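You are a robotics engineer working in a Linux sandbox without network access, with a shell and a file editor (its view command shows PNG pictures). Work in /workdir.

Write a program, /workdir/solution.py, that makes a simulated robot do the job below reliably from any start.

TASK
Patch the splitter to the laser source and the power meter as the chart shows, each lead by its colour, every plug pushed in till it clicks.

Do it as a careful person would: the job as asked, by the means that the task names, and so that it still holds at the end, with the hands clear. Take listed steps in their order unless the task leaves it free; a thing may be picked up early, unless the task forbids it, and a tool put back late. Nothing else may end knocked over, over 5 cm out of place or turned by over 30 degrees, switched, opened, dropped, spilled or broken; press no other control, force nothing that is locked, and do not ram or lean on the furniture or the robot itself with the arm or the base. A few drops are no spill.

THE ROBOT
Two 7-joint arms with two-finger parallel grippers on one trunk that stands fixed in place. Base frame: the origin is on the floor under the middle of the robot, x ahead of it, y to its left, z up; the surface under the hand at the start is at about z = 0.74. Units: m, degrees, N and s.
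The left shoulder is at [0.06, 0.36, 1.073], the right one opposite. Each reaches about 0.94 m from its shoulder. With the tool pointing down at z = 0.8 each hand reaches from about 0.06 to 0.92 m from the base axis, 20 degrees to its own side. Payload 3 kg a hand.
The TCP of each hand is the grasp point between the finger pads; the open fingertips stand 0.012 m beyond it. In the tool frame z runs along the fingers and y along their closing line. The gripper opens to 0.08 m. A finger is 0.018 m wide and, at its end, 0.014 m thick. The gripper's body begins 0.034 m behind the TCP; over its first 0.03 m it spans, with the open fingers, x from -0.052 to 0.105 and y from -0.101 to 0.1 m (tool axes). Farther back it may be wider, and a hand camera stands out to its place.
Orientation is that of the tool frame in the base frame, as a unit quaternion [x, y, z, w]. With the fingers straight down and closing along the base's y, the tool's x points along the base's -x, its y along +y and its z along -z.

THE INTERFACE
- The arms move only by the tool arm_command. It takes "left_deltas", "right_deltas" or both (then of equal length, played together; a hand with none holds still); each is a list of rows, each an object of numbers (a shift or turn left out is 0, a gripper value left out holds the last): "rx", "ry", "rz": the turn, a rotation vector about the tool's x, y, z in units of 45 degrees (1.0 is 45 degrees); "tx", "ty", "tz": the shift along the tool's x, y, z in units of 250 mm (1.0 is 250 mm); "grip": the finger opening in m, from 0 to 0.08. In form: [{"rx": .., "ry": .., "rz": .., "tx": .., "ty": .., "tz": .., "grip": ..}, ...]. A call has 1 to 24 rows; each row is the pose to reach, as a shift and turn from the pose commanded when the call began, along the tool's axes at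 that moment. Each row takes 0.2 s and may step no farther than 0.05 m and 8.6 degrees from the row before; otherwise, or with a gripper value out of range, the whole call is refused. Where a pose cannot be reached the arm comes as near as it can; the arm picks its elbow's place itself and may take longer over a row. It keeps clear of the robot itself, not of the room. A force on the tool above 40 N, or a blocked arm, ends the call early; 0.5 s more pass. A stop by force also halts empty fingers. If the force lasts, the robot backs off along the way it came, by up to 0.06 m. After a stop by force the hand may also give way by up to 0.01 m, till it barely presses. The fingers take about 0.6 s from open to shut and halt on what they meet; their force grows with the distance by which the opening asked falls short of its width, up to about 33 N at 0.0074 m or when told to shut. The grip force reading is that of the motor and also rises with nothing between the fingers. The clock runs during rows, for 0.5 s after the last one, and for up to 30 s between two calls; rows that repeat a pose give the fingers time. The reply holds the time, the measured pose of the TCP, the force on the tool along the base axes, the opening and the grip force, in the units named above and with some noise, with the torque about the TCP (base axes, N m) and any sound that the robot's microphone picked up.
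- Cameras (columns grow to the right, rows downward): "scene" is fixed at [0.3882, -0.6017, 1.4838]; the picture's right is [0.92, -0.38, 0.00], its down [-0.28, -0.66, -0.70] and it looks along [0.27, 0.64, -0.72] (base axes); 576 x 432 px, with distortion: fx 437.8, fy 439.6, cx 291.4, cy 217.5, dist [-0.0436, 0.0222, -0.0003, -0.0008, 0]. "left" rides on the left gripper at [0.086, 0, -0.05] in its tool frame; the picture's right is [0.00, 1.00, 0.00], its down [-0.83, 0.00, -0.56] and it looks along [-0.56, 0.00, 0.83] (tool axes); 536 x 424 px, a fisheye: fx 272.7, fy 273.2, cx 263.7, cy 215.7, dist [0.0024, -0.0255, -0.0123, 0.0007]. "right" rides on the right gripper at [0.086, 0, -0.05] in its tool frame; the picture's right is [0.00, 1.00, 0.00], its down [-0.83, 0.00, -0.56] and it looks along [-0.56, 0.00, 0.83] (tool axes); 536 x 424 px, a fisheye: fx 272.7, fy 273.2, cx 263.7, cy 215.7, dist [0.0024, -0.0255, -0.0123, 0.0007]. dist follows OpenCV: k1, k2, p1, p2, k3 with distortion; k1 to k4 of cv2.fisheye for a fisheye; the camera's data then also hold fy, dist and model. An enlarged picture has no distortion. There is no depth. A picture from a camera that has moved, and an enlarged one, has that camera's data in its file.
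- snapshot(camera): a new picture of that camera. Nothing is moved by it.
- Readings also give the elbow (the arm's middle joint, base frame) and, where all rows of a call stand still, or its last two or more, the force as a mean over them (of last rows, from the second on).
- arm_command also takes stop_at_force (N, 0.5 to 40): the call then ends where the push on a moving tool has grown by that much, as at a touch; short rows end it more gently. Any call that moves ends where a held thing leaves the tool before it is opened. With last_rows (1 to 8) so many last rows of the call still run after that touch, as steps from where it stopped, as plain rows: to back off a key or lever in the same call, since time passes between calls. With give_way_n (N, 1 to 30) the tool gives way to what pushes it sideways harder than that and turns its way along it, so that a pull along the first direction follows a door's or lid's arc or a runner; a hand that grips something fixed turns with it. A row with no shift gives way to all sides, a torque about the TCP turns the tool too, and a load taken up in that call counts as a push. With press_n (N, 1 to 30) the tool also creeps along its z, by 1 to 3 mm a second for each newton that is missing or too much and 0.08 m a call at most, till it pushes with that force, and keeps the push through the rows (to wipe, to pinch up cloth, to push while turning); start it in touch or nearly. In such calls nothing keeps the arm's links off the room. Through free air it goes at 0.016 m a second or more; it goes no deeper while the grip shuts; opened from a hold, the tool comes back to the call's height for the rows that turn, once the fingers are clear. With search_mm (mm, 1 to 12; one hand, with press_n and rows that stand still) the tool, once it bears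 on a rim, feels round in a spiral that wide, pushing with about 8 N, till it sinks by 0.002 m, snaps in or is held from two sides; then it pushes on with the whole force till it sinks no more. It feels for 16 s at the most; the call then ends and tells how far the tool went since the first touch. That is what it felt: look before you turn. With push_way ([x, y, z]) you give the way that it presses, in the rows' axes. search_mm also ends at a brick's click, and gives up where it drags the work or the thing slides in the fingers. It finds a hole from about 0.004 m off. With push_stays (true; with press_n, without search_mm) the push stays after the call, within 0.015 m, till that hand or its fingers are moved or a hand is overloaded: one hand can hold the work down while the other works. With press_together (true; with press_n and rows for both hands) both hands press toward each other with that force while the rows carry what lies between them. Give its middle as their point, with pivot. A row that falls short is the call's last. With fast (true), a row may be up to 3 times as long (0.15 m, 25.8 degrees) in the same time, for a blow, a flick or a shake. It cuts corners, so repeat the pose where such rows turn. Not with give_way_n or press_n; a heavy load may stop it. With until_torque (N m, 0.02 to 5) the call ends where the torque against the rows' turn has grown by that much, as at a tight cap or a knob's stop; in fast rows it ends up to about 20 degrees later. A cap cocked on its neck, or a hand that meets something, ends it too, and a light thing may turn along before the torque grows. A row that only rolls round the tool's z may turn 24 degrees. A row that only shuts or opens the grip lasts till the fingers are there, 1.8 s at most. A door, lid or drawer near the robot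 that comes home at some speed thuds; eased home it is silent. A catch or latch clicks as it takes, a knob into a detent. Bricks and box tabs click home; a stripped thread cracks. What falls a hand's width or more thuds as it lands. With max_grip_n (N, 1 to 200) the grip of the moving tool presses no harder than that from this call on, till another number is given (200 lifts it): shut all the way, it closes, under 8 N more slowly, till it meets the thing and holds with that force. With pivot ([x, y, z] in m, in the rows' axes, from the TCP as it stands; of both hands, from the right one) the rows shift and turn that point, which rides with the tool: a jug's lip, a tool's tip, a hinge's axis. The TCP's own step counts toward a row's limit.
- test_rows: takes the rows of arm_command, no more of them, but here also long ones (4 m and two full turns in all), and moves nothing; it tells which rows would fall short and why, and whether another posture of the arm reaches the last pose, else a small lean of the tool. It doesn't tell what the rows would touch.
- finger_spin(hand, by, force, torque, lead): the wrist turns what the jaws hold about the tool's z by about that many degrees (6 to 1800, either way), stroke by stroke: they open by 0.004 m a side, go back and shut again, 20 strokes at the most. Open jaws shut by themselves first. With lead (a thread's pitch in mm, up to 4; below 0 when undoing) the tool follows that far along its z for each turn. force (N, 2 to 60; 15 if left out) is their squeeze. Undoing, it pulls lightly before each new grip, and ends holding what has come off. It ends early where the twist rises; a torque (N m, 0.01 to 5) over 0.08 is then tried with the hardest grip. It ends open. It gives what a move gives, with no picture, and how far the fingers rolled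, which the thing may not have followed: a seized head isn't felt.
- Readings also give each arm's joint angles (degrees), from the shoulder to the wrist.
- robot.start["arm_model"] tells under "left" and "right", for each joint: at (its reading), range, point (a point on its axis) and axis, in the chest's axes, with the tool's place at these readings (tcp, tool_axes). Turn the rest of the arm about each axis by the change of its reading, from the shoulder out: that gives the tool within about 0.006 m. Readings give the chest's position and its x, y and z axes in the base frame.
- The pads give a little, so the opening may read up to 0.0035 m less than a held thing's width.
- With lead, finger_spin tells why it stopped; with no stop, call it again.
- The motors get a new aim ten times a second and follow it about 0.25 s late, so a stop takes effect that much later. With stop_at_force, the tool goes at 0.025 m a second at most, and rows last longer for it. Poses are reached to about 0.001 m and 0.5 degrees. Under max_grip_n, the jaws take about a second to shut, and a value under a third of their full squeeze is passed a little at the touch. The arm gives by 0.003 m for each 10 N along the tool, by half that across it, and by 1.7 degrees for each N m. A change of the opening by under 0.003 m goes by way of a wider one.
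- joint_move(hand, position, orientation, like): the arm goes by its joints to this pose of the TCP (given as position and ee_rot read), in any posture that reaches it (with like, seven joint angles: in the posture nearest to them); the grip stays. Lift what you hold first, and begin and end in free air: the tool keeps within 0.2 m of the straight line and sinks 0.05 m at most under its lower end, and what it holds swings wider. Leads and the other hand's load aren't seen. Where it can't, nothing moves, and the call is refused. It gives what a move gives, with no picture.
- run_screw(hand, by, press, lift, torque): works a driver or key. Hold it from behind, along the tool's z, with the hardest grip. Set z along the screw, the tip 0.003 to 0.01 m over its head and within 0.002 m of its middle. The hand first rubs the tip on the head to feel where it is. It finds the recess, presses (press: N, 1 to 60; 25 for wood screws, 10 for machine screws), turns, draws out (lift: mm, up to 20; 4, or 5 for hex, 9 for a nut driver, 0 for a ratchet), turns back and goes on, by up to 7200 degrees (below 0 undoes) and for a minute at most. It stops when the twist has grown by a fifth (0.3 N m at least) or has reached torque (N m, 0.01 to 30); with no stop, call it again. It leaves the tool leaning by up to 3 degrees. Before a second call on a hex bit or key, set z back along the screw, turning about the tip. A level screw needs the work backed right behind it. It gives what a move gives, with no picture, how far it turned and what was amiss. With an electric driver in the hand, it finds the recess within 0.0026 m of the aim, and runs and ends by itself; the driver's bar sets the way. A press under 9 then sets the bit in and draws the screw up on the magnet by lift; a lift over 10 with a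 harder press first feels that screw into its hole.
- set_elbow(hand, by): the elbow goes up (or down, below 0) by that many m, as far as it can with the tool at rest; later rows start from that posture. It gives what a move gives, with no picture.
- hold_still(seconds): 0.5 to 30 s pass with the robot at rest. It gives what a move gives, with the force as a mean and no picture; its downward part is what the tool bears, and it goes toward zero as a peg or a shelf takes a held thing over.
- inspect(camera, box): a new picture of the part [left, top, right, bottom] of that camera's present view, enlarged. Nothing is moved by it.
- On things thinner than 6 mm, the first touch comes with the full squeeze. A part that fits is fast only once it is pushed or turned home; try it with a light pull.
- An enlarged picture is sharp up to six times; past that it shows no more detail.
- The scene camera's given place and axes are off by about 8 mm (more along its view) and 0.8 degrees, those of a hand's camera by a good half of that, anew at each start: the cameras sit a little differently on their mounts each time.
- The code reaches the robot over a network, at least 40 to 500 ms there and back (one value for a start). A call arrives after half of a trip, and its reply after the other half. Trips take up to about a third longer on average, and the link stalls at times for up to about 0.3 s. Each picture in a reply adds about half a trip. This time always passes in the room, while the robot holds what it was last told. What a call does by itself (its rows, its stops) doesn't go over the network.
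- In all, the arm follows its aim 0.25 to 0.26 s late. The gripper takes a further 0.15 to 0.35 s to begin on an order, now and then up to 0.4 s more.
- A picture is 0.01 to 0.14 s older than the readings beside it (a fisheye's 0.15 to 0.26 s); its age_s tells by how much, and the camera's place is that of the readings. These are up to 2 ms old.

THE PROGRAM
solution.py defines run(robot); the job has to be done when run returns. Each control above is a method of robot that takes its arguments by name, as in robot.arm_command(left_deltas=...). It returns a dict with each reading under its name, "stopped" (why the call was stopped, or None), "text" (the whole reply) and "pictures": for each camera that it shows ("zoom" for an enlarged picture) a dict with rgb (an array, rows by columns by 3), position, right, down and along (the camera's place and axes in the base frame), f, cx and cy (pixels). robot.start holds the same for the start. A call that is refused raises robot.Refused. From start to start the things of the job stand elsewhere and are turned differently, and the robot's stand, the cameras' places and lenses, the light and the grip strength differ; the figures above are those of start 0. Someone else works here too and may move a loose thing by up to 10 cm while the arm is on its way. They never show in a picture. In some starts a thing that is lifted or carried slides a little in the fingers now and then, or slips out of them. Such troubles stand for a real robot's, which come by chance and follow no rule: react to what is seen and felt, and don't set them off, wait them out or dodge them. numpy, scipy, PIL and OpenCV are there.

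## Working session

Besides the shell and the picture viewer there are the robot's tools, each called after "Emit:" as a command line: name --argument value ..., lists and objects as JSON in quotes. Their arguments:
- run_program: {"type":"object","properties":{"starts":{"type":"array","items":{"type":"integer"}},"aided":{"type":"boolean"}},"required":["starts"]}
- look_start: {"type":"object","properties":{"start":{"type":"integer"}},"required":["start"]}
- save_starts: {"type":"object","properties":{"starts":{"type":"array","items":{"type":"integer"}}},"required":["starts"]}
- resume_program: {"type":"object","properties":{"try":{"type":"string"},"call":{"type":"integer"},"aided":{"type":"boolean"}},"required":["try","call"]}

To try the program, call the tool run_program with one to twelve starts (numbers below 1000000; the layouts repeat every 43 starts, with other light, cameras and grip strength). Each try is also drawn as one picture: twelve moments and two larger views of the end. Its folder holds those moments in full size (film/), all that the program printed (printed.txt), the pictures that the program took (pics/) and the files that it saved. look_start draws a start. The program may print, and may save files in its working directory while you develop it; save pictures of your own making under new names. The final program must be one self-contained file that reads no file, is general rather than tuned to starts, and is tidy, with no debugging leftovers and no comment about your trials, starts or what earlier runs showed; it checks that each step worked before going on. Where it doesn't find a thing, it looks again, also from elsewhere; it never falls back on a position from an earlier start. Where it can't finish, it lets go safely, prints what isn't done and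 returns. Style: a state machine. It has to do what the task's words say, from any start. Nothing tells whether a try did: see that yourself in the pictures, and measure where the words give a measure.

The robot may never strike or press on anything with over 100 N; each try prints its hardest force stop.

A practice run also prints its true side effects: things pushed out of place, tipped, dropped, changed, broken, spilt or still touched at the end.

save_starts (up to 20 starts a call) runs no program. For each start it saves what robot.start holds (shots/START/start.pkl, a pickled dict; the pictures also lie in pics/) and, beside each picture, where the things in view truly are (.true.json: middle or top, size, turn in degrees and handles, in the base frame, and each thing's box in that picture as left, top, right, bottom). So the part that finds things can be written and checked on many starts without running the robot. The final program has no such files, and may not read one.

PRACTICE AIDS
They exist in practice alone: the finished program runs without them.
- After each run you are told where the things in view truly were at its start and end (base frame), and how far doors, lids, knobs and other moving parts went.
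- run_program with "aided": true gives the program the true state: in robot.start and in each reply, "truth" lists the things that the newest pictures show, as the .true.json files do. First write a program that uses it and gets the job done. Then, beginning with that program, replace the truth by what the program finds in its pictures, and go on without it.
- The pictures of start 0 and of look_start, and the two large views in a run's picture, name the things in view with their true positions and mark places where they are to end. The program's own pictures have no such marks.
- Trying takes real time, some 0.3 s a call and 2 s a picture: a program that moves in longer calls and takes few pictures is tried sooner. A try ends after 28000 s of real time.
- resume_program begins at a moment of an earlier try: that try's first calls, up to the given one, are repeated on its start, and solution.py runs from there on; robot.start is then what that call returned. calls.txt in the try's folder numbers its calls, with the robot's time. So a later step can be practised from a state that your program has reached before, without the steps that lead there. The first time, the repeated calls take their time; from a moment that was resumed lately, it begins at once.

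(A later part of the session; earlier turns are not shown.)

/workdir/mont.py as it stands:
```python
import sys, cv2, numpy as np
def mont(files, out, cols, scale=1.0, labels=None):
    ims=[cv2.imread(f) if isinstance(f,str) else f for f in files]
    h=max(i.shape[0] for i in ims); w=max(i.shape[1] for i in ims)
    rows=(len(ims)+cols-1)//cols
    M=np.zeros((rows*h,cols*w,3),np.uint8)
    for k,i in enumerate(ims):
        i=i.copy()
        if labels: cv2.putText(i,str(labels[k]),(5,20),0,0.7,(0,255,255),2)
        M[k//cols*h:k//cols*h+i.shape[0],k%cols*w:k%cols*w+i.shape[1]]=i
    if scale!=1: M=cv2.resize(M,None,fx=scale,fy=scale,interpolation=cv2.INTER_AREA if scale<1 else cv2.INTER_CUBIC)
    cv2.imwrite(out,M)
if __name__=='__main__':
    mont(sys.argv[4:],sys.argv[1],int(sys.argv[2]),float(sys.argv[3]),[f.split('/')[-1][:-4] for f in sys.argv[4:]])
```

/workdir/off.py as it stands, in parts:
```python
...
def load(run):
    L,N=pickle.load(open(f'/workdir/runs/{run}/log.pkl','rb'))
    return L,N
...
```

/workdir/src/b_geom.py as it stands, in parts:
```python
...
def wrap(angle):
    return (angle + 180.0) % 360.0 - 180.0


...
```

Emit:
run_program --starts '[45,49,50,52,54,55,56,57,59,60,62,63]' --aided true

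```text
start 45: the program ran to its end; ended at 887 s after 606 calls; force stops 0; side effects: none; picture: runs/017_start45/film.png
truly, at the start (base frame, m): yellow test lead middle [0.542, 0.245, 0.742]; yellow plug middle [0.67, 0.225, 0.744], turned -111.0 degrees; yellow plug middle [0.649, 0.173, 0.744], turned -111.0 degrees; blue test lead middle [0.593, -0.226, 0.742]; blue plug middle [0.721, -0.246, 0.744], turned -111.0 degrees; blue plug middle [0.7, -0.298, 0.744], turned -111.0 degrees; orange test lead middle [0.581, 0.109, 0.742]; orange plug middle [0.71, 0.102, 0.744], turned -106.0 degrees; orange plug middle [0.694, 0.048, 0.744], turned -106.0 degrees; green test lead middle [0.609, -0.47, 0.742]; green plug middle [0.732, -0.429, 0.744], turned -84.0 degrees; green plug middle [0.738, -0.485, 0.744], turned -84.0 degrees; red test lead middle [0.559, -0.12, 0.742]; red plug middle [0.687, -0.117, 0.744], turned -100.0 degrees; red plug middle [0.678, -0.163, 0.744], turned -100.0 degrees; power meter middle [0.845, -0.327, 0.792], turned -91.0 degrees
truly, at the end (base frame, m): yellow test lead middle [0.641, 0.091, 0.76]; yellow plug middle [0.754, 0.145, 0.782], turned -88.0 degrees; yellow plug middle [0.778, 0.035, 0.782], turned -90.0 degrees; blue test lead middle [0.654, -0.141, 0.758]; blue plug middle [0.776, -0.025, 0.782], turned -90.0 degrees; blue plug middle [0.761, -0.266, 0.782], turned -91.0 degrees; orange test lead middle [0.654, -0.184, 0.761]; orange plug middle [0.779, -0.065, 0.782], turned -89.0 degrees; orange plug middle [0.761, -0.306, 0.782], turned -91.0 degrees; green test lead middle [0.652, -0.222, 0.76]; green plug middle [0.776, -0.105, 0.782], turned -89.0 degrees; green plug middle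 [0.76, -0.346, 0.782], turned -90.0 degrees; red test lead middle [0.655, -0.258, 0.76]; red plug middle [0.778, -0.145, 0.782], turned -90.0 degrees; red plug middle [0.761, -0.386, 0.782], turned -91.0 degrees; power meter middle [0.845, -0.327, 0.792], turned -90.0 degrees
ALIGN: no yellow plug is seen between the fingers
All five leads are patched; every plug clicked and is seen to be home.
began 23:05:10 real 1671 cpu 126 calls 606

start 49: the program ran to its end; ended at 1157 s after 827 calls; force stops 0; side effects: none; picture: runs/017_start49/film.png
truly, at the start (base frame, m): yellow test lead middle [0.602, 0.189, 0.742]; yellow plug middle [0.731, 0.198, 0.744], turned -99.0 degrees; yellow plug middle [0.722, 0.142, 0.744], turned -99.0 degrees; blue test lead middle [0.601, -0.251, 0.742]; blue plug middle [0.713, -0.186, 0.744], turned -72.0 degrees; blue plug middle [0.73, -0.24, 0.744], turned -72.0 degrees; orange test lead middle [0.56, 0.021, 0.742]; orange plug middle [0.668, 0.091, 0.744], turned -69.0 degrees; orange plug middle [0.688, 0.039, 0.744], turned -69.0 degrees; green test lead middle [0.597, -0.426, 0.742]; green plug middle [0.706, -0.358, 0.744], turned -71.0 degrees; green plug middle [0.725, -0.411, 0.744], turned -71.0 degrees; red test lead middle [0.588, -0.01, 0.742]; red plug middle [0.72, -0.026, 0.744], turned -110.0 degrees; red plug middle [0.693, -0.079, 0.744], turned -105.0 degrees; laser source middle [0.854, 0.154, 0.792], turned -90.0 degrees
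truly, at the end (base frame, m): yellow test lead middle [0.611, 0.068, 0.759]; yellow plug middle [0.771, 0.154, 0.782], turned -91.0 degrees; yellow plug middle [0.681, -0.021, 0.782], turned -69.0 degrees; blue test lead middle [0.648, -0.217, 0.771]; blue plug middle [0.704, -0.077, 0.782], turned -67.0 degrees; blue plug middle [0.776, -0.25, 0.782], turned -92.0 degrees; orange test lead middle [0.639, -0.244, 0.772]; orange plug middle [0.72, -0.114, 0.782], turned -67.0 degrees; orange plug middle [0.774, -0.289, 0.782], turned -93.0 degrees; green test lead middle [0.657, -0.258, 0.763]; green plug middle [0.772, -0.329, 0.782], turned -94.0 degrees; green plug middle [0.734, -0.151, 0.782], turned -68.0 degrees; red test lead middle [0.633, -0.293, 0.771]; red plug middle [0.555, -0.326, 0.746], turned -13.0 degrees; red plug middle [0.769, -0.369, 0.782], turned 87.0 degrees; power meter middle [0.858, -0.313, 0.792], turned -93.0 degrees
ALIGN: no red plug is seen between the fingers
socket 1 is empty again
Not done: no plug in socket 4
began 23:03:36 real 2295 cpu 157 calls 827

start 50: the program ran to its end; ended at 876 s after 541 calls; force stops 0; side effects: none; picture: runs/017_start50/film.png
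truly, at the start (base frame, m): yellow test lead middle [0.583, 0.194, 0.742]; yellow plug middle [0.709, 0.225, 0.744], turned -89.0 degrees; yellow plug middle [0.71, 0.169, 0.744], turned -89.0 degrees; blue test lead middle [0.574, -0.164, 0.742]; blue plug middle [0.693, -0.216, 0.744], turned -126.0 degrees; blue plug middle [0.66, -0.261, 0.744], turned -126.0 degrees; orange test lead middle [0.523, 0.003, 0.743]; orange plug middle [0.653, 0.029, 0.744], turned -93.0 degrees; orange plug middle [0.645, -0.03, 0.744], turned -88.0 degrees; green test lead middle [0.544, -0.445, 0.742]; green plug middle [0.664, -0.398, 0.744], turned -82.0 degrees; green plug middle [0.673, -0.454, 0.744], turned -82.0 degrees; red test lead middle [0.538, -0.107, 0.743]; red plug middle [0.666, -0.093, 0.744], turned -96.0 degrees; red plug middle [0.66, -0.149, 0.744], turned -96.0 degrees; laser source middle [0.851, 0.152, 0.792], turned -87.0 degrees
truly, at the end (base frame, m): yellow test lead middle [0.644, 0.089, 0.76]; yellow plug middle [0.767, 0.148, 0.782], turned -89.0 degrees; yellow plug middle [0.771, 0.038, 0.782], turned -91.0 degrees; blue test lead middle [0.668, -0.179, 0.76]; blue plug middle [0.771, -0.022, 0.782], turned -91.0 degrees; blue plug middle [0.76, -0.261, 0.782], turned -90.0 degrees; orange test lead middle [0.647, -0.177, 0.761]; orange plug middle [0.768, -0.062, 0.782], turned -91.0 degrees; orange plug middle [0.759, -0.3, 0.782], turned -91.0 degrees; green test lead middle [0.652, -0.232, 0.76]; green plug middle [0.769, -0.102, 0.782], turned -91.0 degrees; green plug middle [0.758, -0.34, 0.782], turned -91.0 degrees; red test lead middle [0.648, -0.264, 0.758]; red plug middle [0.766, -0.142, 0.782], turned -91.0 degrees;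 red plug middle [0.758, -0.38, 0.782], turned -91.0 degrees; power meter middle [0.844, -0.322, 0.792], turned -91.0 degrees
ALIGN: no orange plug is seen between the fingers
All five leads are patched; every plug clicked and is seen to be home.
began 23:03:41 real 1645 cpu 115 calls 541

start 52: the program ran to its end; ended at 1086 s after 797 calls; force stops 0; side effects: none; picture: runs/017_start52/film.png
truly, at the start (base frame, m): yellow test lead middle [0.533, 0.222, 0.742]; yellow plug middle [0.659, 0.249, 0.744], turned -90.0 degrees; yellow plug middle [0.659, 0.193, 0.744], turned -90.0 degrees; blue test lead middle [0.558, -0.269, 0.742]; blue plug middle [0.658, -0.188, 0.744], turned -66.0 degrees; blue plug middle [0.685, -0.238, 0.744], turned -65.0 degrees; orange test lead middle [0.611, 0.048, 0.742]; orange plug middle [0.73, 0.098, 0.744], turned -80.0 degrees; orange plug middle [0.74, 0.043, 0.744], turned -80.0 degrees; green test lead middle [0.549, -0.327, 0.742]; green plug middle [0.678, -0.316, 0.744], turned -95.0 degrees; green plug middle [0.671, -0.372, 0.744], turned -96.0 degrees; red test lead middle [0.61, -0.116, 0.742]; red plug middle [0.73, -0.068, 0.744], turned -81.0 degrees; red plug middle [0.739, -0.124, 0.744], turned -81.0 degrees; laser source middle [0.837, 0.222, 0.792], turned -86.0 degrees
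truly, at the end (base frame, m): yellow test lead middle [0.643, 0.139, 0.76]; yellow plug middle [0.754, 0.216, 0.782], turned -87.0 degrees; yellow plug middle [0.778, 0.085, 0.782], turned -90.0 degrees; blue test lead middle [0.668, -0.116, 0.757]; blue plug middle [0.776, 0.025, 0.781], turned -89.0 degrees; blue plug middle [0.775, -0.219, 0.782], turned -92.0 degrees; orange test lead middle [0.661, -0.139, 0.768]; orange plug middle [0.776, -0.015, 0.782], turned -90.0 degrees; orange plug middle [0.774, -0.259, 0.781], turned -93.0 degrees; green test lead middle [0.629, -0.286, 0.757]; green plug middle [0.564, -0.386, 0.744], turned -109.0 degrees; green plug middle [0.773, -0.299, 0.782], turned -92.0 degrees; red test lead middle [0.658, -0.213, 0.759]; red plug middle [0.777, -0.095, 0.782], turned -90.0 degrees; red plug middle [0.77, -0.338, 0.782], turned -93.0 degrees; power meter middle [0.858, -0.282, 0.792], turned -93.0 degrees
CARRY: no yellow plug is seen between the fingers
PICK: the fingers missed the orange lead
CARRY: no green plug is seen between the fingers
Not done: no plug in socket 3
began 23:03:44 real 2047 cpu 150 calls 797

start 54: the program ran to its end; ended at 1374 s after 901 calls; force stops 0; side effects: none; picture: runs/017_start54/film.png
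truly, at the start (base frame, m): yellow test lead middle [0.527, 0.155, 0.742]; yellow plug middle [0.637, 0.223, 0.744], turned -71.0 degrees; yellow plug middle [0.655, 0.171, 0.744], turned -71.0 degrees; blue test lead middle [0.564, -0.236, 0.742]; blue plug middle [0.673, -0.167, 0.744], turned -72.0 degrees; blue plug middle [0.692, -0.22, 0.744], turned -71.0 degrees; orange test lead middle [0.573, 0.125, 0.743]; orange plug middle [0.698, 0.135, 0.744], turned -95.0 degrees; orange plug middle [0.698, 0.083, 0.744], turned -101.0 degrees; green test lead middle [0.543, -0.265, 0.743]; green plug middle [0.66, -0.322, 0.744], turned -128.0 degrees; green plug middle [0.624, -0.365, 0.744], turned -128.0 degrees; red test lead middle [0.596, 0.019, 0.742]; red plug middle [0.72, -0.017, 0.744], turned -118.0 degrees; red plug middle [0.693, -0.066, 0.744], turned -118.0 degrees; laser source middle [0.838, 0.212, 0.792], turned -79.0 degrees
truly, at the end (base frame, m): yellow test lead middle [0.656, 0.101, 0.765]; yellow plug middle [0.755, 0.195, 0.782], turned -78.0 degrees; yellow plug middle [0.765, 0.082, 0.782], turned -94.0 degrees; blue test lead middle [0.641, -0.099, 0.759]; blue plug middle [0.76, 0.022, 0.782], turned -94.0 degrees; blue plug middle [0.751, -0.216, 0.782], turned -86.0 degrees; orange test lead middle [0.55, -0.224, 0.751]; orange plug middle [0.546, -0.149, 0.746], turned 12.0 degrees; orange plug middle [0.752, -0.256, 0.782], turned -87.0 degrees; green test lead middle [0.645, -0.189, 0.76]; green plug middle [0.755, -0.296, 0.782], turned 94.0 degrees; green plug middle [0.757, -0.058, 0.782], turned -94.0 degrees; red test lead middle [0.64, -0.219, 0.76]; red plug middle [0.752, -0.098, 0.782], turned -94.0 degrees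; red plug middle [0.758, -0.336, 0.782], turned -86.0 degrees; power meter middle [0.838, -0.27, 0.792], turned -86.0 degrees
ALIGN: no yellow plug is seen between the fingers
CARRY: no yellow plug is seen between the fingers
ALIGN: socket IN is not seen
CHOOSE: no plug for the empty sockets is seen where a hand can take it
limit
Not done: no plug in socket 2
began 23:05:16 real 2506 cpu 170 calls 901

start 55: the program ran to its end; ended at 793 s after 546 calls; force stops 0; side effects: none; picture: runs/017_start55/film.png
truly, at the start (base frame, m): yellow test lead middle [0.575, 0.265, 0.742]; yellow plug middle [0.703, 0.245, 0.744], turned -111.0 degrees; yellow plug middle [0.682, 0.193, 0.744], turned -111.0 degrees; blue test lead middle [0.612, -0.316, 0.742]; blue plug middle [0.733, -0.271, 0.744], turned -82.0 degrees; blue plug middle [0.741, -0.326, 0.744], turned -82.0 degrees; orange test lead middle [0.554, 0.078, 0.742]; orange plug middle [0.683, 0.086, 0.744], turned -99.0 degrees; orange plug middle [0.674, 0.03, 0.744], turned -99.0 degrees; green test lead middle [0.573, -0.384, 0.742]; green plug middle [0.701, -0.396, 0.744], turned -108.0 degrees; green plug middle [0.684, -0.449, 0.744], turned -108.0 degrees; red test lead middle [0.558, -0.13, 0.742]; red plug middle [0.686, -0.121, 0.744], turned -98.0 degrees; red plug middle [0.678, -0.176, 0.744], turned -98.0 degrees; laser source middle [0.841, 0.157, 0.792], turned -92.0 degrees
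truly, at the end (base frame, m): yellow test lead middle [0.627, 0.096, 0.759]; yellow plug middle [0.755, 0.161, 0.782], turned -93.0 degrees; yellow plug middle [0.747, 0.027, 0.782], turned -89.0 degrees; blue test lead middle [0.646, -0.158, 0.76]; blue plug middle [0.748, -0.033, 0.782], turned -89.0 degrees; blue plug middle [0.777, -0.26, 0.782], turned -91.0 degrees; orange test lead middle [0.649, -0.182, 0.756]; orange plug middle [0.75, -0.073, 0.782], turned -89.0 degrees; orange plug middle [0.779, -0.3, 0.782], turned -90.0 degrees; green test lead middle [0.649, -0.241, 0.759]; green plug middle [0.749, -0.112, 0.783], turned -89.0 degrees; green plug middle [0.778, -0.34, 0.783], turned -89.0 degrees; red test lead middle [0.647, -0.261, 0.758]; red plug middle [0.75, -0.153, 0.782], turned -89.0 degrees; red plug middle [0.776, -0.38, 0.782], turned -90.0 degrees; power meter middle [0.862, -0.32, 0.792], turned -90.0 degrees
All five leads are patched; every plug clicked and is seen to be home.
began 23:04:41 real 1578 cpu 119 calls 546

start 56: the program ran to its end; ended at 1366 s after 866 calls; force stops 0; side effects: none; picture: runs/017_start56/film.png
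truly, at the start (base frame, m): yellow test lead middle [0.578, 0.35, 0.742]; yellow plug middle [0.707, 0.359, 0.744], turned -99.0 degrees; yellow plug middle [0.699, 0.304, 0.744], turned -99.0 degrees; blue test lead middle [0.583, -0.044, 0.743]; blue plug middle [0.712, -0.031, 0.744], turned -97.0 degrees; blue plug middle [0.705, -0.086, 0.744], turned -97.0 degrees; orange test lead middle [0.549, 0.143, 0.742]; orange plug middle [0.669, 0.19, 0.744], turned -81.0 degrees; orange plug middle [0.678, 0.135, 0.744], turned -81.0 degrees; green test lead middle [0.579, -0.308, 0.742]; green plug middle [0.671, -0.217, 0.744], turned -58.0 degrees; green plug middle [0.701, -0.264, 0.744], turned -58.0 degrees; red test lead middle [0.603, 0.021, 0.742]; red plug middle [0.726, 0.06, 0.744], turned -85.0 degrees; red plug middle [0.731, 0.004, 0.744], turned -85.0 degrees; laser source middle [0.852, 0.315, 0.792], turned -90.0 degrees
truly, at the end (base frame, m): yellow test lead middle [0.647, 0.25, 0.759]; yellow plug middle [0.766, 0.315, 0.782], turned -90.0 degrees; yellow plug middle [0.776, 0.193, 0.782], turned -91.0 degrees; blue test lead middle [0.66, 0.009, 0.757]; blue plug middle [0.775, 0.133, 0.782], turned -91.0 degrees; blue plug middle [0.772, -0.109, 0.782], turned -90.0 degrees; orange test lead middle [0.612, -0.069, 0.758]; orange plug middle [0.565, -0.029, 0.746], turned 100.0 degrees; orange plug middle [0.772, -0.149, 0.782], turned -91.0 degrees; green test lead middle [0.659, -0.074, 0.761]; green plug middle [0.773, 0.053, 0.782], turned -91.0 degrees; green plug middle [0.773, -0.189, 0.782], turned -90.0 degrees; red test lead middle [0.658, -0.103, 0.759]; red plug middle [0.772, 0.013, 0.782], turned -91.0 degrees; red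 plug middle [0.773, -0.229, 0.782], turned -90.0 degrees; laser source middle [0.852, 0.315, 0.792], turned -90.0 degrees
CARRY: no orange plug is seen between the fingers
ALIGN: the green plug lies badly in the fingers
ALIGN: no green plug is seen between the fingers
CARRY: no orange plug is seen between the fingers
ALIGN: the orange plug lies badly in the fingers
CARRY: no orange plug is seen between the fingers
Not done: no plug in socket 2
began 23:04:40 real 2501 cpu 155 calls 866

start 57: the program ran to its end; ended at 1488 s after 842 calls; force stops 0; side effects: none; picture: runs/017_start57/film.png
truly, at the start (base frame, m): yellow test lead middle [0.549, 0.173, 0.742]; yellow plug middle [0.653, 0.249, 0.744], turned -66.0 degrees; yellow plug middle [0.676, 0.199, 0.744], turned -67.0 degrees; blue test lead middle [0.538, -0.237, 0.742]; blue plug middle [0.63, -0.146, 0.744], turned -58.0 degrees; blue plug middle [0.66, -0.193, 0.744], turned -58.0 degrees; orange test lead middle [0.55, 0.106, 0.742]; orange plug middle [0.678, 0.12, 0.744], turned -96.0 degrees; orange plug middle [0.672, 0.065, 0.744], turned -96.0 degrees; green test lead middle [0.624, -0.35, 0.742]; green plug middle [0.742, -0.297, 0.744], turned -78.0 degrees; green plug middle [0.753, -0.352, 0.744], turned -78.0 degrees; red test lead middle [0.61, -0.03, 0.742]; red plug middle [0.736, -0.057, 0.744], turned -115.0 degrees; red plug middle [0.713, -0.108, 0.744], turned -115.0 degrees; laser source middle [0.846, 0.25, 0.792], turned -93.0 degrees
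truly, at the end (base frame, m): yellow test lead middle [0.581, 0.172, 0.759]; yellow plug middle [0.763, 0.255, 0.782], turned -93.0 degrees; yellow plug middle [0.605, 0.056, 0.785], turned -77.0 degrees; blue test lead middle [0.531, -0.143, 0.763]; blue plug middle [0.619, -0.003, 0.786], turned -76.0 degrees; blue plug middle [0.664, -0.197, 0.781], turned -78.0 degrees; orange test lead middle [0.532, -0.17, 0.766]; orange plug middle [0.625, -0.042, 0.787], turned -77.0 degrees; orange plug middle [0.674, -0.236, 0.781], turned -78.0 degrees; green test lead middle [0.542, -0.205, 0.766]; green plug middle [0.636, -0.08, 0.787], turned -77.0 degrees; green plug middle [0.685, -0.275, 0.782], turned -78.0 degrees; red test lead middle [0.556, -0.143, 0.757]; red plug middle [0.643, -0.12, 0.787], turned -77.0 degrees; red plug middle [0.667, -0.125, 0.745], turned -140.0 degrees; power meter middle [0.762, -0.237, 0.792], turned -77.0 degrees
READ_CHART: the chart can't be read
READ_CHART: the chart can't be read
READ_CHART: the chart can't be read
CARRY: the source is not seen where it was
PICK: the fingers missed the orange lead
socket D is empty again
CHOOSE: no plug for the empty sockets is seen where a hand can take it
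CHOOSE: no plug for the empty sockets is seen where a hand can take it
CHOOSE: no plug for the empty sockets is seen where a hand can take it
CHOOSE: no plug for the empty sockets is seen where a hand can take it
CHOOSE: no plug for the empty sockets is seen where a hand can take it
PICK: the red plug is no longer where it was
PICK: the red plug is no longer where it was
PICK: the red plug is no longer where it was
PICK: the red plug is no longer where it was
Not done: no plug in socket D
began 23:04:41 real 2463 cpu 253 calls 842

start 59: the program ran to its end; ended at 857 s after 638 calls; force stops 0; side effects: none; picture: runs/017_start59/film.png
truly, at the start (base frame, m): yellow test lead middle [0.572, 0.254, 0.742]; yellow plug middle [0.695, 0.214, 0.744], turned -120.0 degrees; yellow plug middle [0.667, 0.166, 0.744], turned -120.0 degrees; blue test lead middle [0.544, -0.24, 0.743]; blue plug middle [0.672, -0.216, 0.744], turned -92.0 degrees; blue plug middle [0.668, -0.272, 0.744], turned -92.0 degrees; orange test lead middle [0.607, 0.082, 0.742]; orange plug middle [0.735, 0.102, 0.744], turned -94.0 degrees; orange plug middle [0.731, 0.046, 0.744], turned -94.0 degrees; green test lead middle [0.495, -0.314, 0.742]; green plug middle [0.622, -0.337, 0.744], turned -113.0 degrees; green plug middle [0.6, -0.388, 0.744], turned -113.0 degrees; red test lead middle [0.612, -0.14, 0.742]; red plug middle [0.701, -0.047, 0.744], turned -56.0 degrees; red plug middle [0.732, -0.093, 0.744], turned -56.0 degrees; laser source middle [0.845, 0.2, 0.792], turned -85.0 degrees
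truly, at the end (base frame, m): yellow test lead middle [0.643, 0.127, 0.76]; yellow plug middle [0.76, 0.193, 0.782], turned -85.0 degrees; yellow plug middle [0.775, 0.076, 0.782], turned -93.0 degrees; blue test lead middle [0.547, -0.231, 0.742]; blue plug middle [0.671, -0.216, 0.744], turned -90.0 degrees; blue plug middle [0.674, -0.263, 0.744], turned -103.0 degrees; orange test lead middle [0.649, -0.135, 0.759]; orange plug middle [0.771, -0.024, 0.782], turned -92.0 degrees; orange plug middle [0.761, -0.253, 0.783], turned -96.0 degrees; green test lead middle [0.647, -0.177, 0.758]; green plug middle [0.768, -0.064, 0.782], turned -92.0 degrees; green plug middle [0.758, -0.293, 0.782], turned -95.0 degrees; red test lead middle [0.661, -0.246, 0.759]; red plug middle [0.767, -0.104, 0.782], turned -92.0 degrees; red plug middle [0.668, -0.312, 0.747], turned 3.0 degrees; power meter middle [0.843, -0.28, 0.792], turned -95.0 degrees
ALIGN: no red plug is seen between the fingers
CARRY: the source is not seen where it was
CARRY: the source is not seen where it was
CARRY: the source is not seen where it was
CARRY: the source is not seen where it was
LAY_DOWN: the right hand was stopped on its way
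LAY_DOWN: the right hand was stopped on its way
LAY_DOWN: the right hand was stopped on its way
LAY_DOWN: the right hand was stopped on its way
LAY_DOWN: the right hand was stopped on its way
LAY_DOWN: the right hand was stopped on its way
LAY_DOWN: the right hand was stopped on its way
LAY_DOWN: the right hand was stopped on its way
LAY_DOWN: the right hand was stopped on its way
Not done: no plug in socket 1, A, D
began 23:04:41 real 1760 cpu 153 calls 638

start 60: the program ran to its end; ended at 1192 s after 907 calls; force stops 0; side effects: green lead a is still touched; picture: runs/017_start60/film.png
truly, at the start (base frame, m): yellow test lead middle [0.516, 0.136, 0.743]; yellow plug middle [0.63, 0.195, 0.744], turned -75.0 degrees; yellow plug middle [0.645, 0.141, 0.744], turned -75.0 degrees; blue test lead middle [0.574, -0.276, 0.742]; blue plug middle [0.697, -0.236, 0.744], turned -84.0 degrees; blue plug middle [0.702, -0.292, 0.744], turned -85.0 degrees; orange test lead middle [0.542, 0.059, 0.742]; orange plug middle [0.671, 0.048, 0.744], turned -107.0 degrees; orange plug middle [0.654, -0.005, 0.744], turned -107.0 degrees; green test lead middle [0.585, -0.436, 0.742]; green plug middle [0.693, -0.365, 0.744], turned -69.0 degrees; green plug middle [0.713, -0.417, 0.744], turned -69.0 degrees; red test lead middle [0.575, -0.176, 0.742]; red plug middle [0.667, -0.085, 0.744], turned -57.0 degrees; red plug middle [0.697, -0.132, 0.744], turned -57.0 degrees; laser source middle [0.858, 0.15, 0.792], turned -88.0 degrees
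truly, at the end (base frame, m): yellow test lead middle [0.614, 0.098, 0.759]; yellow plug middle [0.774, 0.146, 0.782], turned -88.0 degrees; yellow plug middle [0.697, 0.024, 0.782], turned -92.0 degrees; blue test lead middle [0.633, -0.135, 0.769]; blue plug middle [0.738, -0.233, 0.782], turned 79.0 degrees; blue plug middle [0.695, -0.036, 0.782], turned -91.0 degrees; orange test lead middle [0.599, -0.193, 0.757]; orange plug middle [0.694, -0.076, 0.782], turned -92.0 degrees; orange plug middle [0.733, -0.273, 0.782], turned -101.0 degrees; green test lead middle [0.56, -0.031, 0.799]; green plug middle [0.528, -0.072, 0.833], turned 23.0 degrees; green plug middle [0.576, -0.144, 0.757], turned -36.0 degrees; red test lead middle [0.609, -0.2, 0.759]; red plug middle [0.692, -0.155, 0.782], turned -94.0 degrees; red plug middle [0.717, -0.351, 0.782], turned -103.0 degrees; test splitter middle [0.779, -0.069, 0.779], turned -92.0 degrees
PICK: the fingers missed the blue lead
ALIGN: no blue plug is seen between the fingers
CARRY: no blue plug is seen between the fingers
CARRY: no blue plug is seen between the fingers
PICK: the fingers missed the blue lead
socket 3 is empty again
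socket C is empty again
PICK: the fingers missed the green lead
ALIGN: row 1 steps farther than a row can; nothing moved
LAY_DOWN: no place to lay the plug is in reach
limit
Not done: no plug in socket 3, C
began 23:03:44 real 2430 cpu 184 calls 906

start 62: the program ran to its end; ended at 1634 s after 901 calls; force stops 1, the hardest at 40 N; side effects: red lead is still touched; picture: runs/017_start62/film.png
truly, at the start (base frame, m): yellow test lead middle [0.548, 0.2, 0.742]; yellow plug middle [0.676, 0.19, 0.744], turned -107.0 degrees; yellow plug middle [0.66, 0.136, 0.744], turned -107.0 degrees; blue test lead middle [0.503, -0.274, 0.742]; blue plug middle [0.621, -0.22, 0.744], turned -78.0 degrees; blue plug middle [0.632, -0.275, 0.744], turned -78.0 degrees; orange test lead middle [0.557, 0.077, 0.742]; orange plug middle [0.684, 0.099, 0.744], turned -92.0 degrees; orange plug middle [0.681, 0.043, 0.744], turned -92.0 degrees; green test lead middle [0.555, -0.369, 0.742]; green plug middle [0.68, -0.335, 0.744], turned -87.0 degrees; green plug middle [0.682, -0.391, 0.744], turned -87.0 degrees; red test lead middle [0.619, -0.072, 0.742]; red plug middle [0.738, -0.021, 0.744], turned -79.0 degrees; red plug middle [0.748, -0.076, 0.744], turned -79.0 degrees; power meter middle [0.848, -0.325, 0.792], turned -87.0 degrees
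truly, at the end (base frame, m): yellow test lead middle [0.601, 0.027, 0.757]; yellow plug middle [0.763, 0.154, 0.782], turned -84.0 degrees; yellow plug middle [0.629, -0.09, 0.782], turned -59.0 degrees; blue test lead middle [0.546, -0.305, 0.771]; blue plug middle [0.491, -0.365, 0.746], turned -85.0 degrees; blue plug middle [0.71, -0.331, 0.782], turned -68.0 degrees; orange test lead middle [0.586, -0.308, 0.765]; orange plug middle [0.681, -0.175, 0.782], turned -59.0 degrees; orange plug middle [0.724, -0.369, 0.782], turned -68.0 degrees; green test lead middle [0.609, -0.345, 0.777]; green plug middle [0.701, -0.21, 0.782], turned -59.0 degrees; green plug middle [0.74, -0.405, 0.782], turned -68.0 degrees; red test lead middle [0.603, -0.329, 0.9]; red plug middle [0.72, -0.244, 0.783], turned -61.0 degrees; red plug middle [0.553, -0.413, 0.884], turned -130.0 degrees; power meter middle [0.811, -0.355, 0.792], turned -68.0 degrees
ALIGN: no orange plug is seen between the fingers
CHOOSE: no plug for the empty sockets is seen where a hand can take it
CHOOSE: no plug for the empty sockets is seen where a hand can take it
socket 1 is empty again
socket 2 is empty again
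socket A is empty again
CARRY: no blue plug is seen between the fingers
PICK: the fingers missed the blue lead
ALIGN: no blue plug is seen between the fingers
CARRY: no blue plug is seen between the fingers
limit
Not done: no plug in socket 1
began 23:05:12 real 2905 cpu 168 calls 901

start 63: the program ran to its end; ended at 863 s after 692 calls; force stops 0; side effects: test meter was pushed out of place; picture: runs/017_start63/film.png
truly, at the start (base frame, m): yellow test lead middle [0.519, 0.344, 0.742]; yellow plug middle [0.646, 0.366, 0.744], turned -93.0 degrees; yellow plug middle [0.644, 0.31, 0.744], turned -93.0 degrees; blue test lead middle [0.595, -0.128, 0.742]; blue plug middle [0.719, -0.091, 0.744], turned -86.0 degrees; blue plug middle [0.723, -0.147, 0.744], turned -86.0 degrees; orange test lead middle [0.545, 0.145, 0.742]; orange plug middle [0.673, 0.159, 0.744], turned -96.0 degrees; orange plug middle [0.667, 0.103, 0.744], turned -96.0 degrees; green test lead middle [0.579, -0.266, 0.742]; green plug middle [0.708, -0.275, 0.744], turned -106.0 degrees; green plug middle [0.692, -0.329, 0.744], turned -106.0 degrees; red test lead middle [0.618, 0.042, 0.742]; red plug middle [0.745, 0.064, 0.744], turned -93.0 degrees; red plug middle [0.742, 0.008, 0.744], turned -93.0 degrees; laser source middle [0.834, 0.313, 0.792], turned -89.0 degrees
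truly, at the end (base frame, m): yellow test lead middle [0.641, 0.299, 0.759]; yellow plug middle [0.751, 0.33, 0.782], turned -94.0 degrees; yellow plug middle [0.772, 0.246, 0.781], turned -122.0 degrees; blue test lead middle [0.582, 0.169, 0.759]; blue plug middle [0.74, 0.194, 0.781], turned -121.0 degrees; blue plug middle [0.627, 0.028, 0.783], turned -146.0 degrees; orange test lead middle [0.565, 0.156, 0.762]; orange plug middle [0.721, 0.16, 0.781], turned -121.0 degrees; orange plug middle [0.595, 0.005, 0.781], turned -147.0 degrees; green test lead middle [0.549, 0.145, 0.763]; green plug middle [0.696, 0.128, 0.781], turned -122.0 degrees; green plug middle [0.563, -0.02, 0.781], turned -145.0 degrees; red test lead middle [0.492, 0.076, 0.76]; red plug middle [0.597, 0.01, 0.789], turned -111.0 degrees; red plug middle [0.53, -0.043, 0.782], turned -145.0 degrees; laser source middle [0.835, 0.324, 0.792], turned -94.0 degrees
PICK: the right hand was stopped on its way
PICK: the red plug is no longer where it was
PICK: the red plug is no longer where it was
PICK: the left hand was stopped on its way
CARRY: no red plug is seen between the fingers
LAY_DOWN: the left hand was stopped on its way
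PICK: the red plug is no longer where it was
Not done: no plug in socket 4
Clicked, but not seen to be home: socket A, D, C, B
began 23:05:15 real 1737 cpu 140 calls 692
```

```bash
cd /workdir && python rep.py 017_start49 017_start52 017_start54 017_start56
```

```text
017_start49 
[40] 14p blue(730,-239,18)->A rr s-3 y18 t20 c0.1 gap8.2 @54 CAR | aim -3.3,-0.6,0.1 REL@78 d12 F-7,-0,2 
[89] 12p blue(713,-186,17)->1 rr s-3 y17 t20 c0.1 gap8.0 @103 CAR | aim -2.9,-0.7,0.7 REL@127 d11 F-6,-2,-1 
[138] 9p orange(688,39,21)->B rr s-3 y21 t20 c0.1 gap8.2 @152 CAR | aim -4.8,-0.1,0.5 REL@176 d10 F-7,-2,4 
[187] 8p orange(653,76,73)->2 ll s-3 y73 t20 c0.3 gap8.3 @200 CAR | aim -4.7,0.4,0.7 REL@220 d11 F-8,-0,-0 
[231] 8p red(692,-98,-5)->D rr s-3 y-5 t20 c0.0 gap8.3 @244 CAR | aim -4.3,0.1,0.4 REL@267 d11 F-8,1,4 
[278] 7p red(669,-29,59)->4 rr s-7 y59 t20 c8.5 gap7.7 @292 CAR !!measure_held@302: no red plug is seen between the fingers !!align@302: no red plug is seen between the fingers 
[316] 9p green(725,-411,19)->3 rr s-3 y19 t20 c0.1 gap8.3 @329 CAR | aim -2.0,-0.2,0.7 REL@355 d11 F-6,-4,2 
[366] 8p yellow(721,143,-8)->IN ll s-3 y-8 t20 c0.0 gap8.4 @379 CAR | aim -2.6,-0.1,-0.2 REL@406 d11 F-6,-3,-1 
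[417] 6p yellow(723,192,39)->OUT ll s-3 y29 t20 c0.4 gap8.4 @430 CAR | aim -3.5,-0.1,0.2 REL@454 d12 F-2,1,0 
[465] 3p red(520,-256,-7)->4 rr s18 y-17 t20 c7.3 gap10.5 @479 LAY 
[493] 3p red(502,-310,-30)->4 rr s1 y-30 t20 c0.3 gap6.7 @507 LAY 
[523] 3p red(500,-368,-22)->4 rr s-11 y-22 t20 c0.9 gap6.5 @537 LAY 
[552] 2p red(570,-327,8)->4 rr s-3 y8 t20 c0.0 gap6.5 @565 LAY 
[579] 3p red(563,-349,3)->4 rr s-3 y3 t20 c0.0 gap6.7 @592 LAY 
[606] 3p red(562,-361,1)->4 rr s-3 y1 t20 c0.0 gap6.8 @619 LAY 
[634] 2p red(562,-367,-0)->4 rr s-11 y-0 t20 c0.6 gap6.2 @647 LAY 
[662] 3p green(697,-341,-41)->C rr s-3 y-31 t20 c8.8 gap8.0 @676 CAR | aim -3.4,0.2,0.5 REL@703 d10 F-10,-2,1 
[714] 2p 
[738] 2p blue(549,-412,-82)->1 rr s-3 y-82 t20 c0.5 gap6.7 @751 LAY 
[766] 2p blue(525,-258,-20)->1 rr s-3 y-20 t20 c0.1 gap7.9 @779 CAR | aim -3.8,-0.3,1.0 REL@803 d12 F-6,-3,-3 
[814] 1p 
017_start52 
[40] 10p red(737,-124,10)->D rr s-3 y10 t20 c0.0 gap7.8 @54 CAR | aim -5.5,0.6,0.3 REL@74 d10 F-7,-0,1 
[85] 9p red(728,-70,49)->4 rr s-7 y49 t20 c0.4 gap7.7 @99 CAR | aim -4.4,0.5,0.2 REL@123 d11 F-7,-0,1 
[134] 8p blue(656,-188,25)->1 rr s-3 y25 t20 c0.1 gap8.0 @148 CAR | aim -4.1,-0.1,-0.1 REL@171 d10 F-7,-2,1 
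[182] 7p blue(717,-260,-2)->A rr s-3 y-2 t20 c0.0 gap8.1 @195 CAR | aim -3.7,-0.5,0.1 REL@218 d11 F-7,0,1 
[229] 6p orange(739,43,11)->B rr s-78 y24 t0 c6.3 gap1.6 @243 LAY 
[252] 6p orange(658,37,11)->B rr s-3 y11 t20 c0.0 gap8.4 @265 CAR | aim -3.8,0.2,0.1 REL@288 d10 F-7,-0,3 
[299] 5p yellow(657,192,-1)->IN ll s-11 y-1 t20 c0.6 gap7.8 @312 CAR !!measure_held@315: no yellow plug is seen between the fingers !!carry@315: no yellow plug is seen between the fingers 
[329] 7p orange(719,73,65)->2 ll s-88 y46 t0 c14.6 gap2.2 @342 LAY 
[351] 5p !!pick@365: the fingers missed the orange lead 
[373] 5p orange(712,68,65)->2 ll s-15 y45 t20 c2.0 gap7.8 @386 CAR | aim -4.1,-0.4,-0.1 REL@410 d11 F-7,-0,0 
[421] 4p yellow(668,194,-1)->IN ll s-11 y-1 t20 c0.6 gap7.8 @434 CAR | aim -5.2,0.2,-0.1 REL@455 d12 F-6,-1,0 
[466] 3p yellow(662,247,30)->OUT ll s-3 y30 t20 c0.1 gap8.2 @479 CAR | aim -2.9,0.1,0.3 REL@503 d11 F-1,0,1 
[514] 2p green(670,-371,-25)->C rr s-3 y-25 t20 c0.1 gap8.0 @527 CAR | aim -4.1,-0.1,0.1 REL@551 d12 F-6,1,1 
[562] 1p green(718,-290,-48)->3 rr s-11 y-28 t20 c3.0 gap7.6 @576 CAR !!measure_held@579: no green plug is seen between the fingers !!carry@579: no green plug is seen between the fingers 
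[593] 2p green(662,-382,-32)->3 rr s-3 y-32 t20 c0.1 gap6.6 @606 LAY 
[621] 2p green(626,-377,-44)->3 rr s-3 y-44 t20 c0.2 gap6.3 @634 LAY 
[648] 2p green(579,-375,-54)->3 rr s-3 y-54 t20 c0.2 gap6.6 @661 LAY 
[675] 2p green(638,-388,-27)->3 rr s-3 y-27 t20 c0.1 gap6.7 @688 LAY 
[702] 2p green(592,-391,-47)->3 rr s-3 y-47 t20 c0.2 gap6.6 @715 LAY 
[730] 1p green(547,-384,-65)->3 rr s-3 y-65 t20 c0.3 gap6.5 @743 LAY 
[757] 1p green(609,-387,-27)->3 rr s-3 y-27 t20 c0.1 gap6.8 @770 LAY 
[784] 2p 
017_start54 
[40] 14p blue(692,-219,19)->A rr s-3 y19 t20 c0.1 gap8.1 @54 CAR | aim -4.7,0.4,0.2 REL@72 d14 F-1,0,-0 
[83] 11p blue(672,-166,17)->1 rr s-3 y17 t20 c0.1 gap8.1 @97 CAR | aim -3.6,-0.5,0.7 REL@120 d10 F-7,-1,1 
[131] 11p red(693,-65,-28)->D rr s-7 y-28 t20 c0.3 gap7.8 @145 CAR | aim -4.9,-0.1,0.5 REL@166 d11 F-6,-1,-0 
[177] 9p green(624,-364,-38)->3 rr s-3 y-38 t20 c0.2 gap8.1 @190 CAR | aim -3.8,0.6,0.1 REL@211 d12 F-1,0,1 
[222] 8p green(676,-303,-57)->C rr s-7 y-67 t20 c0.8 gap7.8 @235 CAR | aim -3.5,0.3,-0.1 REL@259 d12 F-8,-2,0 
[270] 6p orange(696,85,-11)->B lr s-3 y-11 t20 c0.0 gap8.4 @287 LAY 
[305] 6p orange(554,-46,-42)->B rr s-3 y-42 t20 c0.2 gap8.1 @319 CAR | aim -5.6,0.1,0.6 REL@340 d10 F-7,1,2 
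[351] 4p yellow(635,223,47)->OUT ll s-3 y47 t20 c0.2 gap8.4 @364 CAR | aim -4.4,0.2,-0.0 REL@388 d10 F-8,-0,2 
[399] 4p orange(676,105,64)->2 ll s10 y64 t20 c3.6 gap8.3 @412 LAY 
[427] 4p yellow(502,37,66)->IN ll s-7 y66 t20 c0.5 gap6.2 @440 LAY 
[455] 3p orange(573,-44,-37)->2 rr s-3 y-37 t20 c0.1 gap6.7 @468 LAY 
[483] 3p orange(547,-102,-26)->2 rr s-3 y-26 t20 c9.0 gap6.7 @498 LAY 
[512] 3p yellow(550,-180,-68)->IN ll s18 y-68 t20 c5.7 gap10.3 @526 LAY 
[540] 3p yellow(566,-2,-2)->IN ll s-7 y-22 t20 c0.9 gap7.8 @553 CAR !!measure_held@569: no yellow plug is seen between the fingers !!align@569: no yellow plug is seen between the fingers 
[584] 4p yellow(671,89,16)->IN ll s-7 y6 t20 c0.5 gap7.7 @597 CAR !!measure_held@600: no yellow plug is seen between the fingers !!carry@600: no yellow plug is seen between the fingers 
[614] 4p red(717,-53,61)->4 rr s-68 y32 t0 c6.9 gap2.2 @627 LAY 
[636] 4p red(668,-111,44)->4 rr s-3 y44 t20 c0.2 gap8.2 @649 CAR | aim -5.3,0.3,0.6 REL@669 d11 F-8,0,1 
[680] 2p yellow(657,96,31)->IN ll s10 y31 t20 c3.2 gap10.0 @693 LAY 
[707] 2p yellow(595,112,34)->IN ll s-3 y34 t20 c0.1 gap8.2 @720 CAR !!align@735: socket IN is not seen 
[749] 2p yellow(666,89,7)->IN ll s-11 y7 t20 c0.6 gap7.8 @762 CAR | aim -4.8,0.1,-0.0 REL@785 d10 F-7,1,0 
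[796] 1p !!choose@796: no plug for the empty sockets is seen where a hand can take it 
[803] 1p orange(721,48,38)->2 ll s-108 y-128 t0 c11.4 gap1.6 @817 LAY 
[826] 1p orange(636,45,53)->2 ll s10 y63 t20 c3.7 gap7.0 @839 LAY 
[853] 1p orange(562,-58,20)->2 rr s-3 y20 t20 c0.1 gap6.7 @866 LAY 
[880] 1p orange(544,-105,15)->2 rr s-7 y15 t20 c0.3 gap6.7 @893 LAY 
017_start56 
[40] 12p blue(705,-86,-7)->A rr s-3 y-7 t20 c0.0 gap8.8 @54 CAR | aim -4.8,0.4,0.3 REL@78 d13 F-7,-0,1 
[89] 11p blue(713,-30,-8)->1 ll s-3 y-8 t20 c0.0 gap8.4 @103 CAR | aim -5.3,0.2,0.4 REL@123 d11 F-6,1,1 
[134] 10p red(731,4,4)->D rr s-3 y4 t20 c0.0 gap8.4 @148 CAR | aim -6.1,-0.1,0.7 REL@166 d12 F-2,-0,-0 
[177] 10p yellow(698,304,-10)->IN ll s-3 y-10 t20 c0.0 gap8.2 @190 CAR | aim -4.0,0.2,0.6 REL@213 d10 F-7,4,3 
[224] 8p yellow(709,359,16)->OUT ll s-3 y16 t20 c0.1 gap8.4 @238 CAR | aim -3.5,-0.1,0.7 REL@265 d8 F-7,3,0 
[276] 7p orange(678,136,9)->B lr s-11 y9 t20 c2.5 gap8.0 @293 LAY 
[313] 7p orange(579,-183,-18)->B rr s-3 y-18 t20 c0.1 gap8.5 @326 CAR | aim -4.0,-0.3,0.3 REL@350 d13 F-8,-2,2 
[361] 5p orange(640,138,68)->2 ll s-3 y68 t20 c0.3 gap8.5 @374 CAR !!measure_held@377: no orange plug is seen between the fingers !!carry@377: no orange plug is seen between the fingers 
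[392] 6p green(670,-218,34)->3 rr s-11 y54 t20 c1.4 gap8.1 @405 CAR !!align@415: the green plug lies badly in the fingers 
[431] 5p red(754,72,50)->4 ll s-58 y36 t0 c6.6 gap1.9 @444 LAY 
[453] 4p red(690,29,38)->4 ll s-3 y38 t20 c0.2 gap8.5 @466 CAR | aim -3.6,0.0,0.3 REL@487 d12 F-1,1,1 
[498] 3p green(610,244,38)->3 ll s-3 y38 t20 c0.2 gap8.3 @511 CAR | aim -6.0,-0.1,0.3 REL@529 d12 F-0,1,-0 
[540] 2p green(615,-161,-72)->C rr s1 y-92 t20 c3.1 gap8.6 @554 CAR !!measure_held@576: no green plug is seen between the fingers !!align@576: no green plug is seen between the fingers 
[590] 2p green(598,127,73)->C rr s-3 y73 t20 c0.3 gap8.2 @603 CAR | aim -3.4,0.7,0.0 REL@624 d13 F-1,-0,0 
[635] 1p orange(709,-21,16)->2 ll s1 y16 t20 c0.3 gap8.6 @648 CAR !!measure_held@651: no orange plug is seen between the fingers !!carry@651: no orange plug is seen between the fingers 
[665] 1p orange(576,-271,-45)->2 rl s-3 y-45 t20 c0.2 gap10.2 @682 LAY 
[700] 2p orange(574,46,-55)->2 ll s-3 y-45 t20 c0.5 gap6.9 @713 LAY 
[727] 1p orange(550,-9,9)->2 ll s-7 y19 t20 c0.6 gap9.2 @740 CAR !!align@753: the orange plug lies badly in the fingers 
[767] 1p orange(613,103,15)->2 ll s1 y15 t20 c2.4 gap9.7 @780 LAY 
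[795] 1p orange(566,45,14)->2 ll s-3 y14 t20 c0.1 gap10.6 @808 LAY 
[823] 1p orange(561,5,19)->2 ll s-7 y39 t20 c1.0 gap8.0 @836 CAR !!measure_held@839: no orange plug is seen between the fingers !!carry@839: no orange plug is seen between the fingers 
[853] 2p 
```

View /workdir/runs/017_start49/film.png

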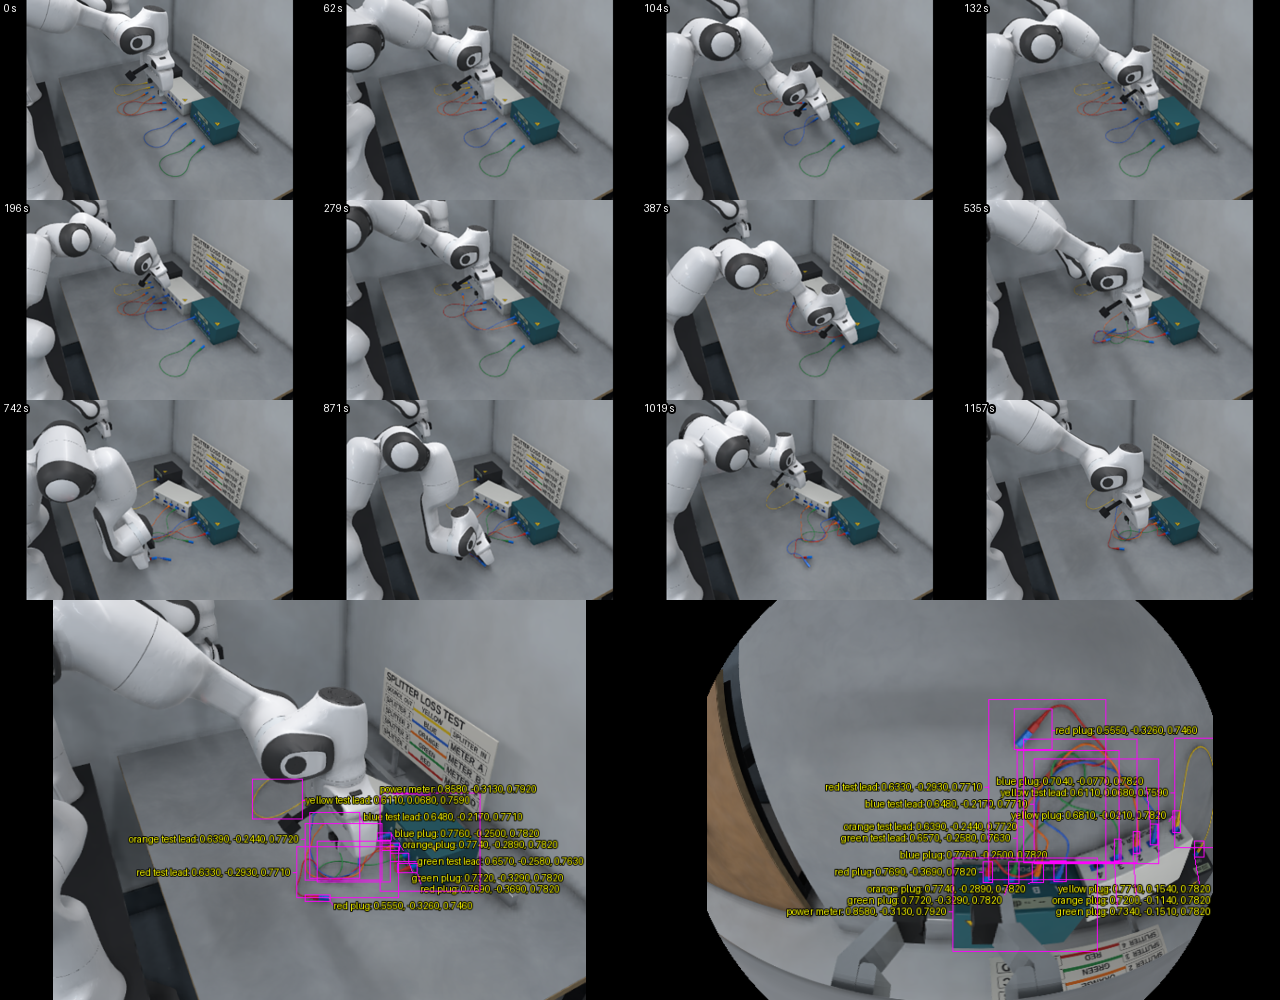

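```bash
cd /workdir && cat > q12.py <<'E'
"""when did the boxes move"""
from off import *
for run in sys.argv[1:]:
    L,N=load(run); last={}; out=[]
    states=[(n['call'],n['name']) for n in N if n['kind']=='state']
    for i,(n,k,r) in enumerate(L):
        for t in r.get('truth') or []:
            if t['name'] in('laser source','power meter','test splitter'):
                c=np.array(t['centre']); y=t['yaw']
                if t['name'] in last:
                    c0,y0,i0=last[t['name']]
                    if np.linalg.norm(c-c0)>0.004 or abs(wrap(y-y0))>2:
                        st=[s for s in states if s[0]<i][-1][1]
                        out.append(f"{t['name'].split()[1][:5]} {i0}-{i}({st}) d{np.round((c-c0)*1000).astype(int).tolist()} {wrap(y-y0):.0f}deg")
                last[t['name']]=(c,y,i)
    print(run[4:],'; '.join(out))
E
python q12.py $(ls runs | grep -E '^01[67]_')
```

```text
start0 
start18 split 564-574(pick) d[-28, -7, 0] -3deg
start25 
start45 
start49 split 295-296(carry) d[-30, -18, 0] 18deg; split 298-305(lay_down) d[-7, 0, 0] 3deg
start50 
start52 
start54 
start55 
start56 
start57 meter 789-790(survey) d[-100, -17, 0] 13deg; split 786-799(pick) d[-148, -56, 3] 10deg
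start59 
start60 meter 646-647(survey) d[-36, 12, 0] -14deg; split 614-672(lay_down) d[-66, -13, 0] -3deg
start62 meter 544-568(survey) d[-37, -30, 0] 19deg; split 567-575(survey) d[-90, -57, 0] 35deg; split 581-603(lay_down) d[-10, -5, 0] -3deg; split 603-654(check) d[-15, -8, 0] -1deg
start63 meter 563-564(lay_down) d[-4, 2, 0] 0deg; meter 564-565(survey) d[-222, 120, 0] -52deg; sourc 400-595(survey) d[1, 11, 0] -5deg; split 561-609(survey) d[-65, 29, 0] -32deg; meter 651-652(lay_down) d[5, -20, 0] 4deg
```

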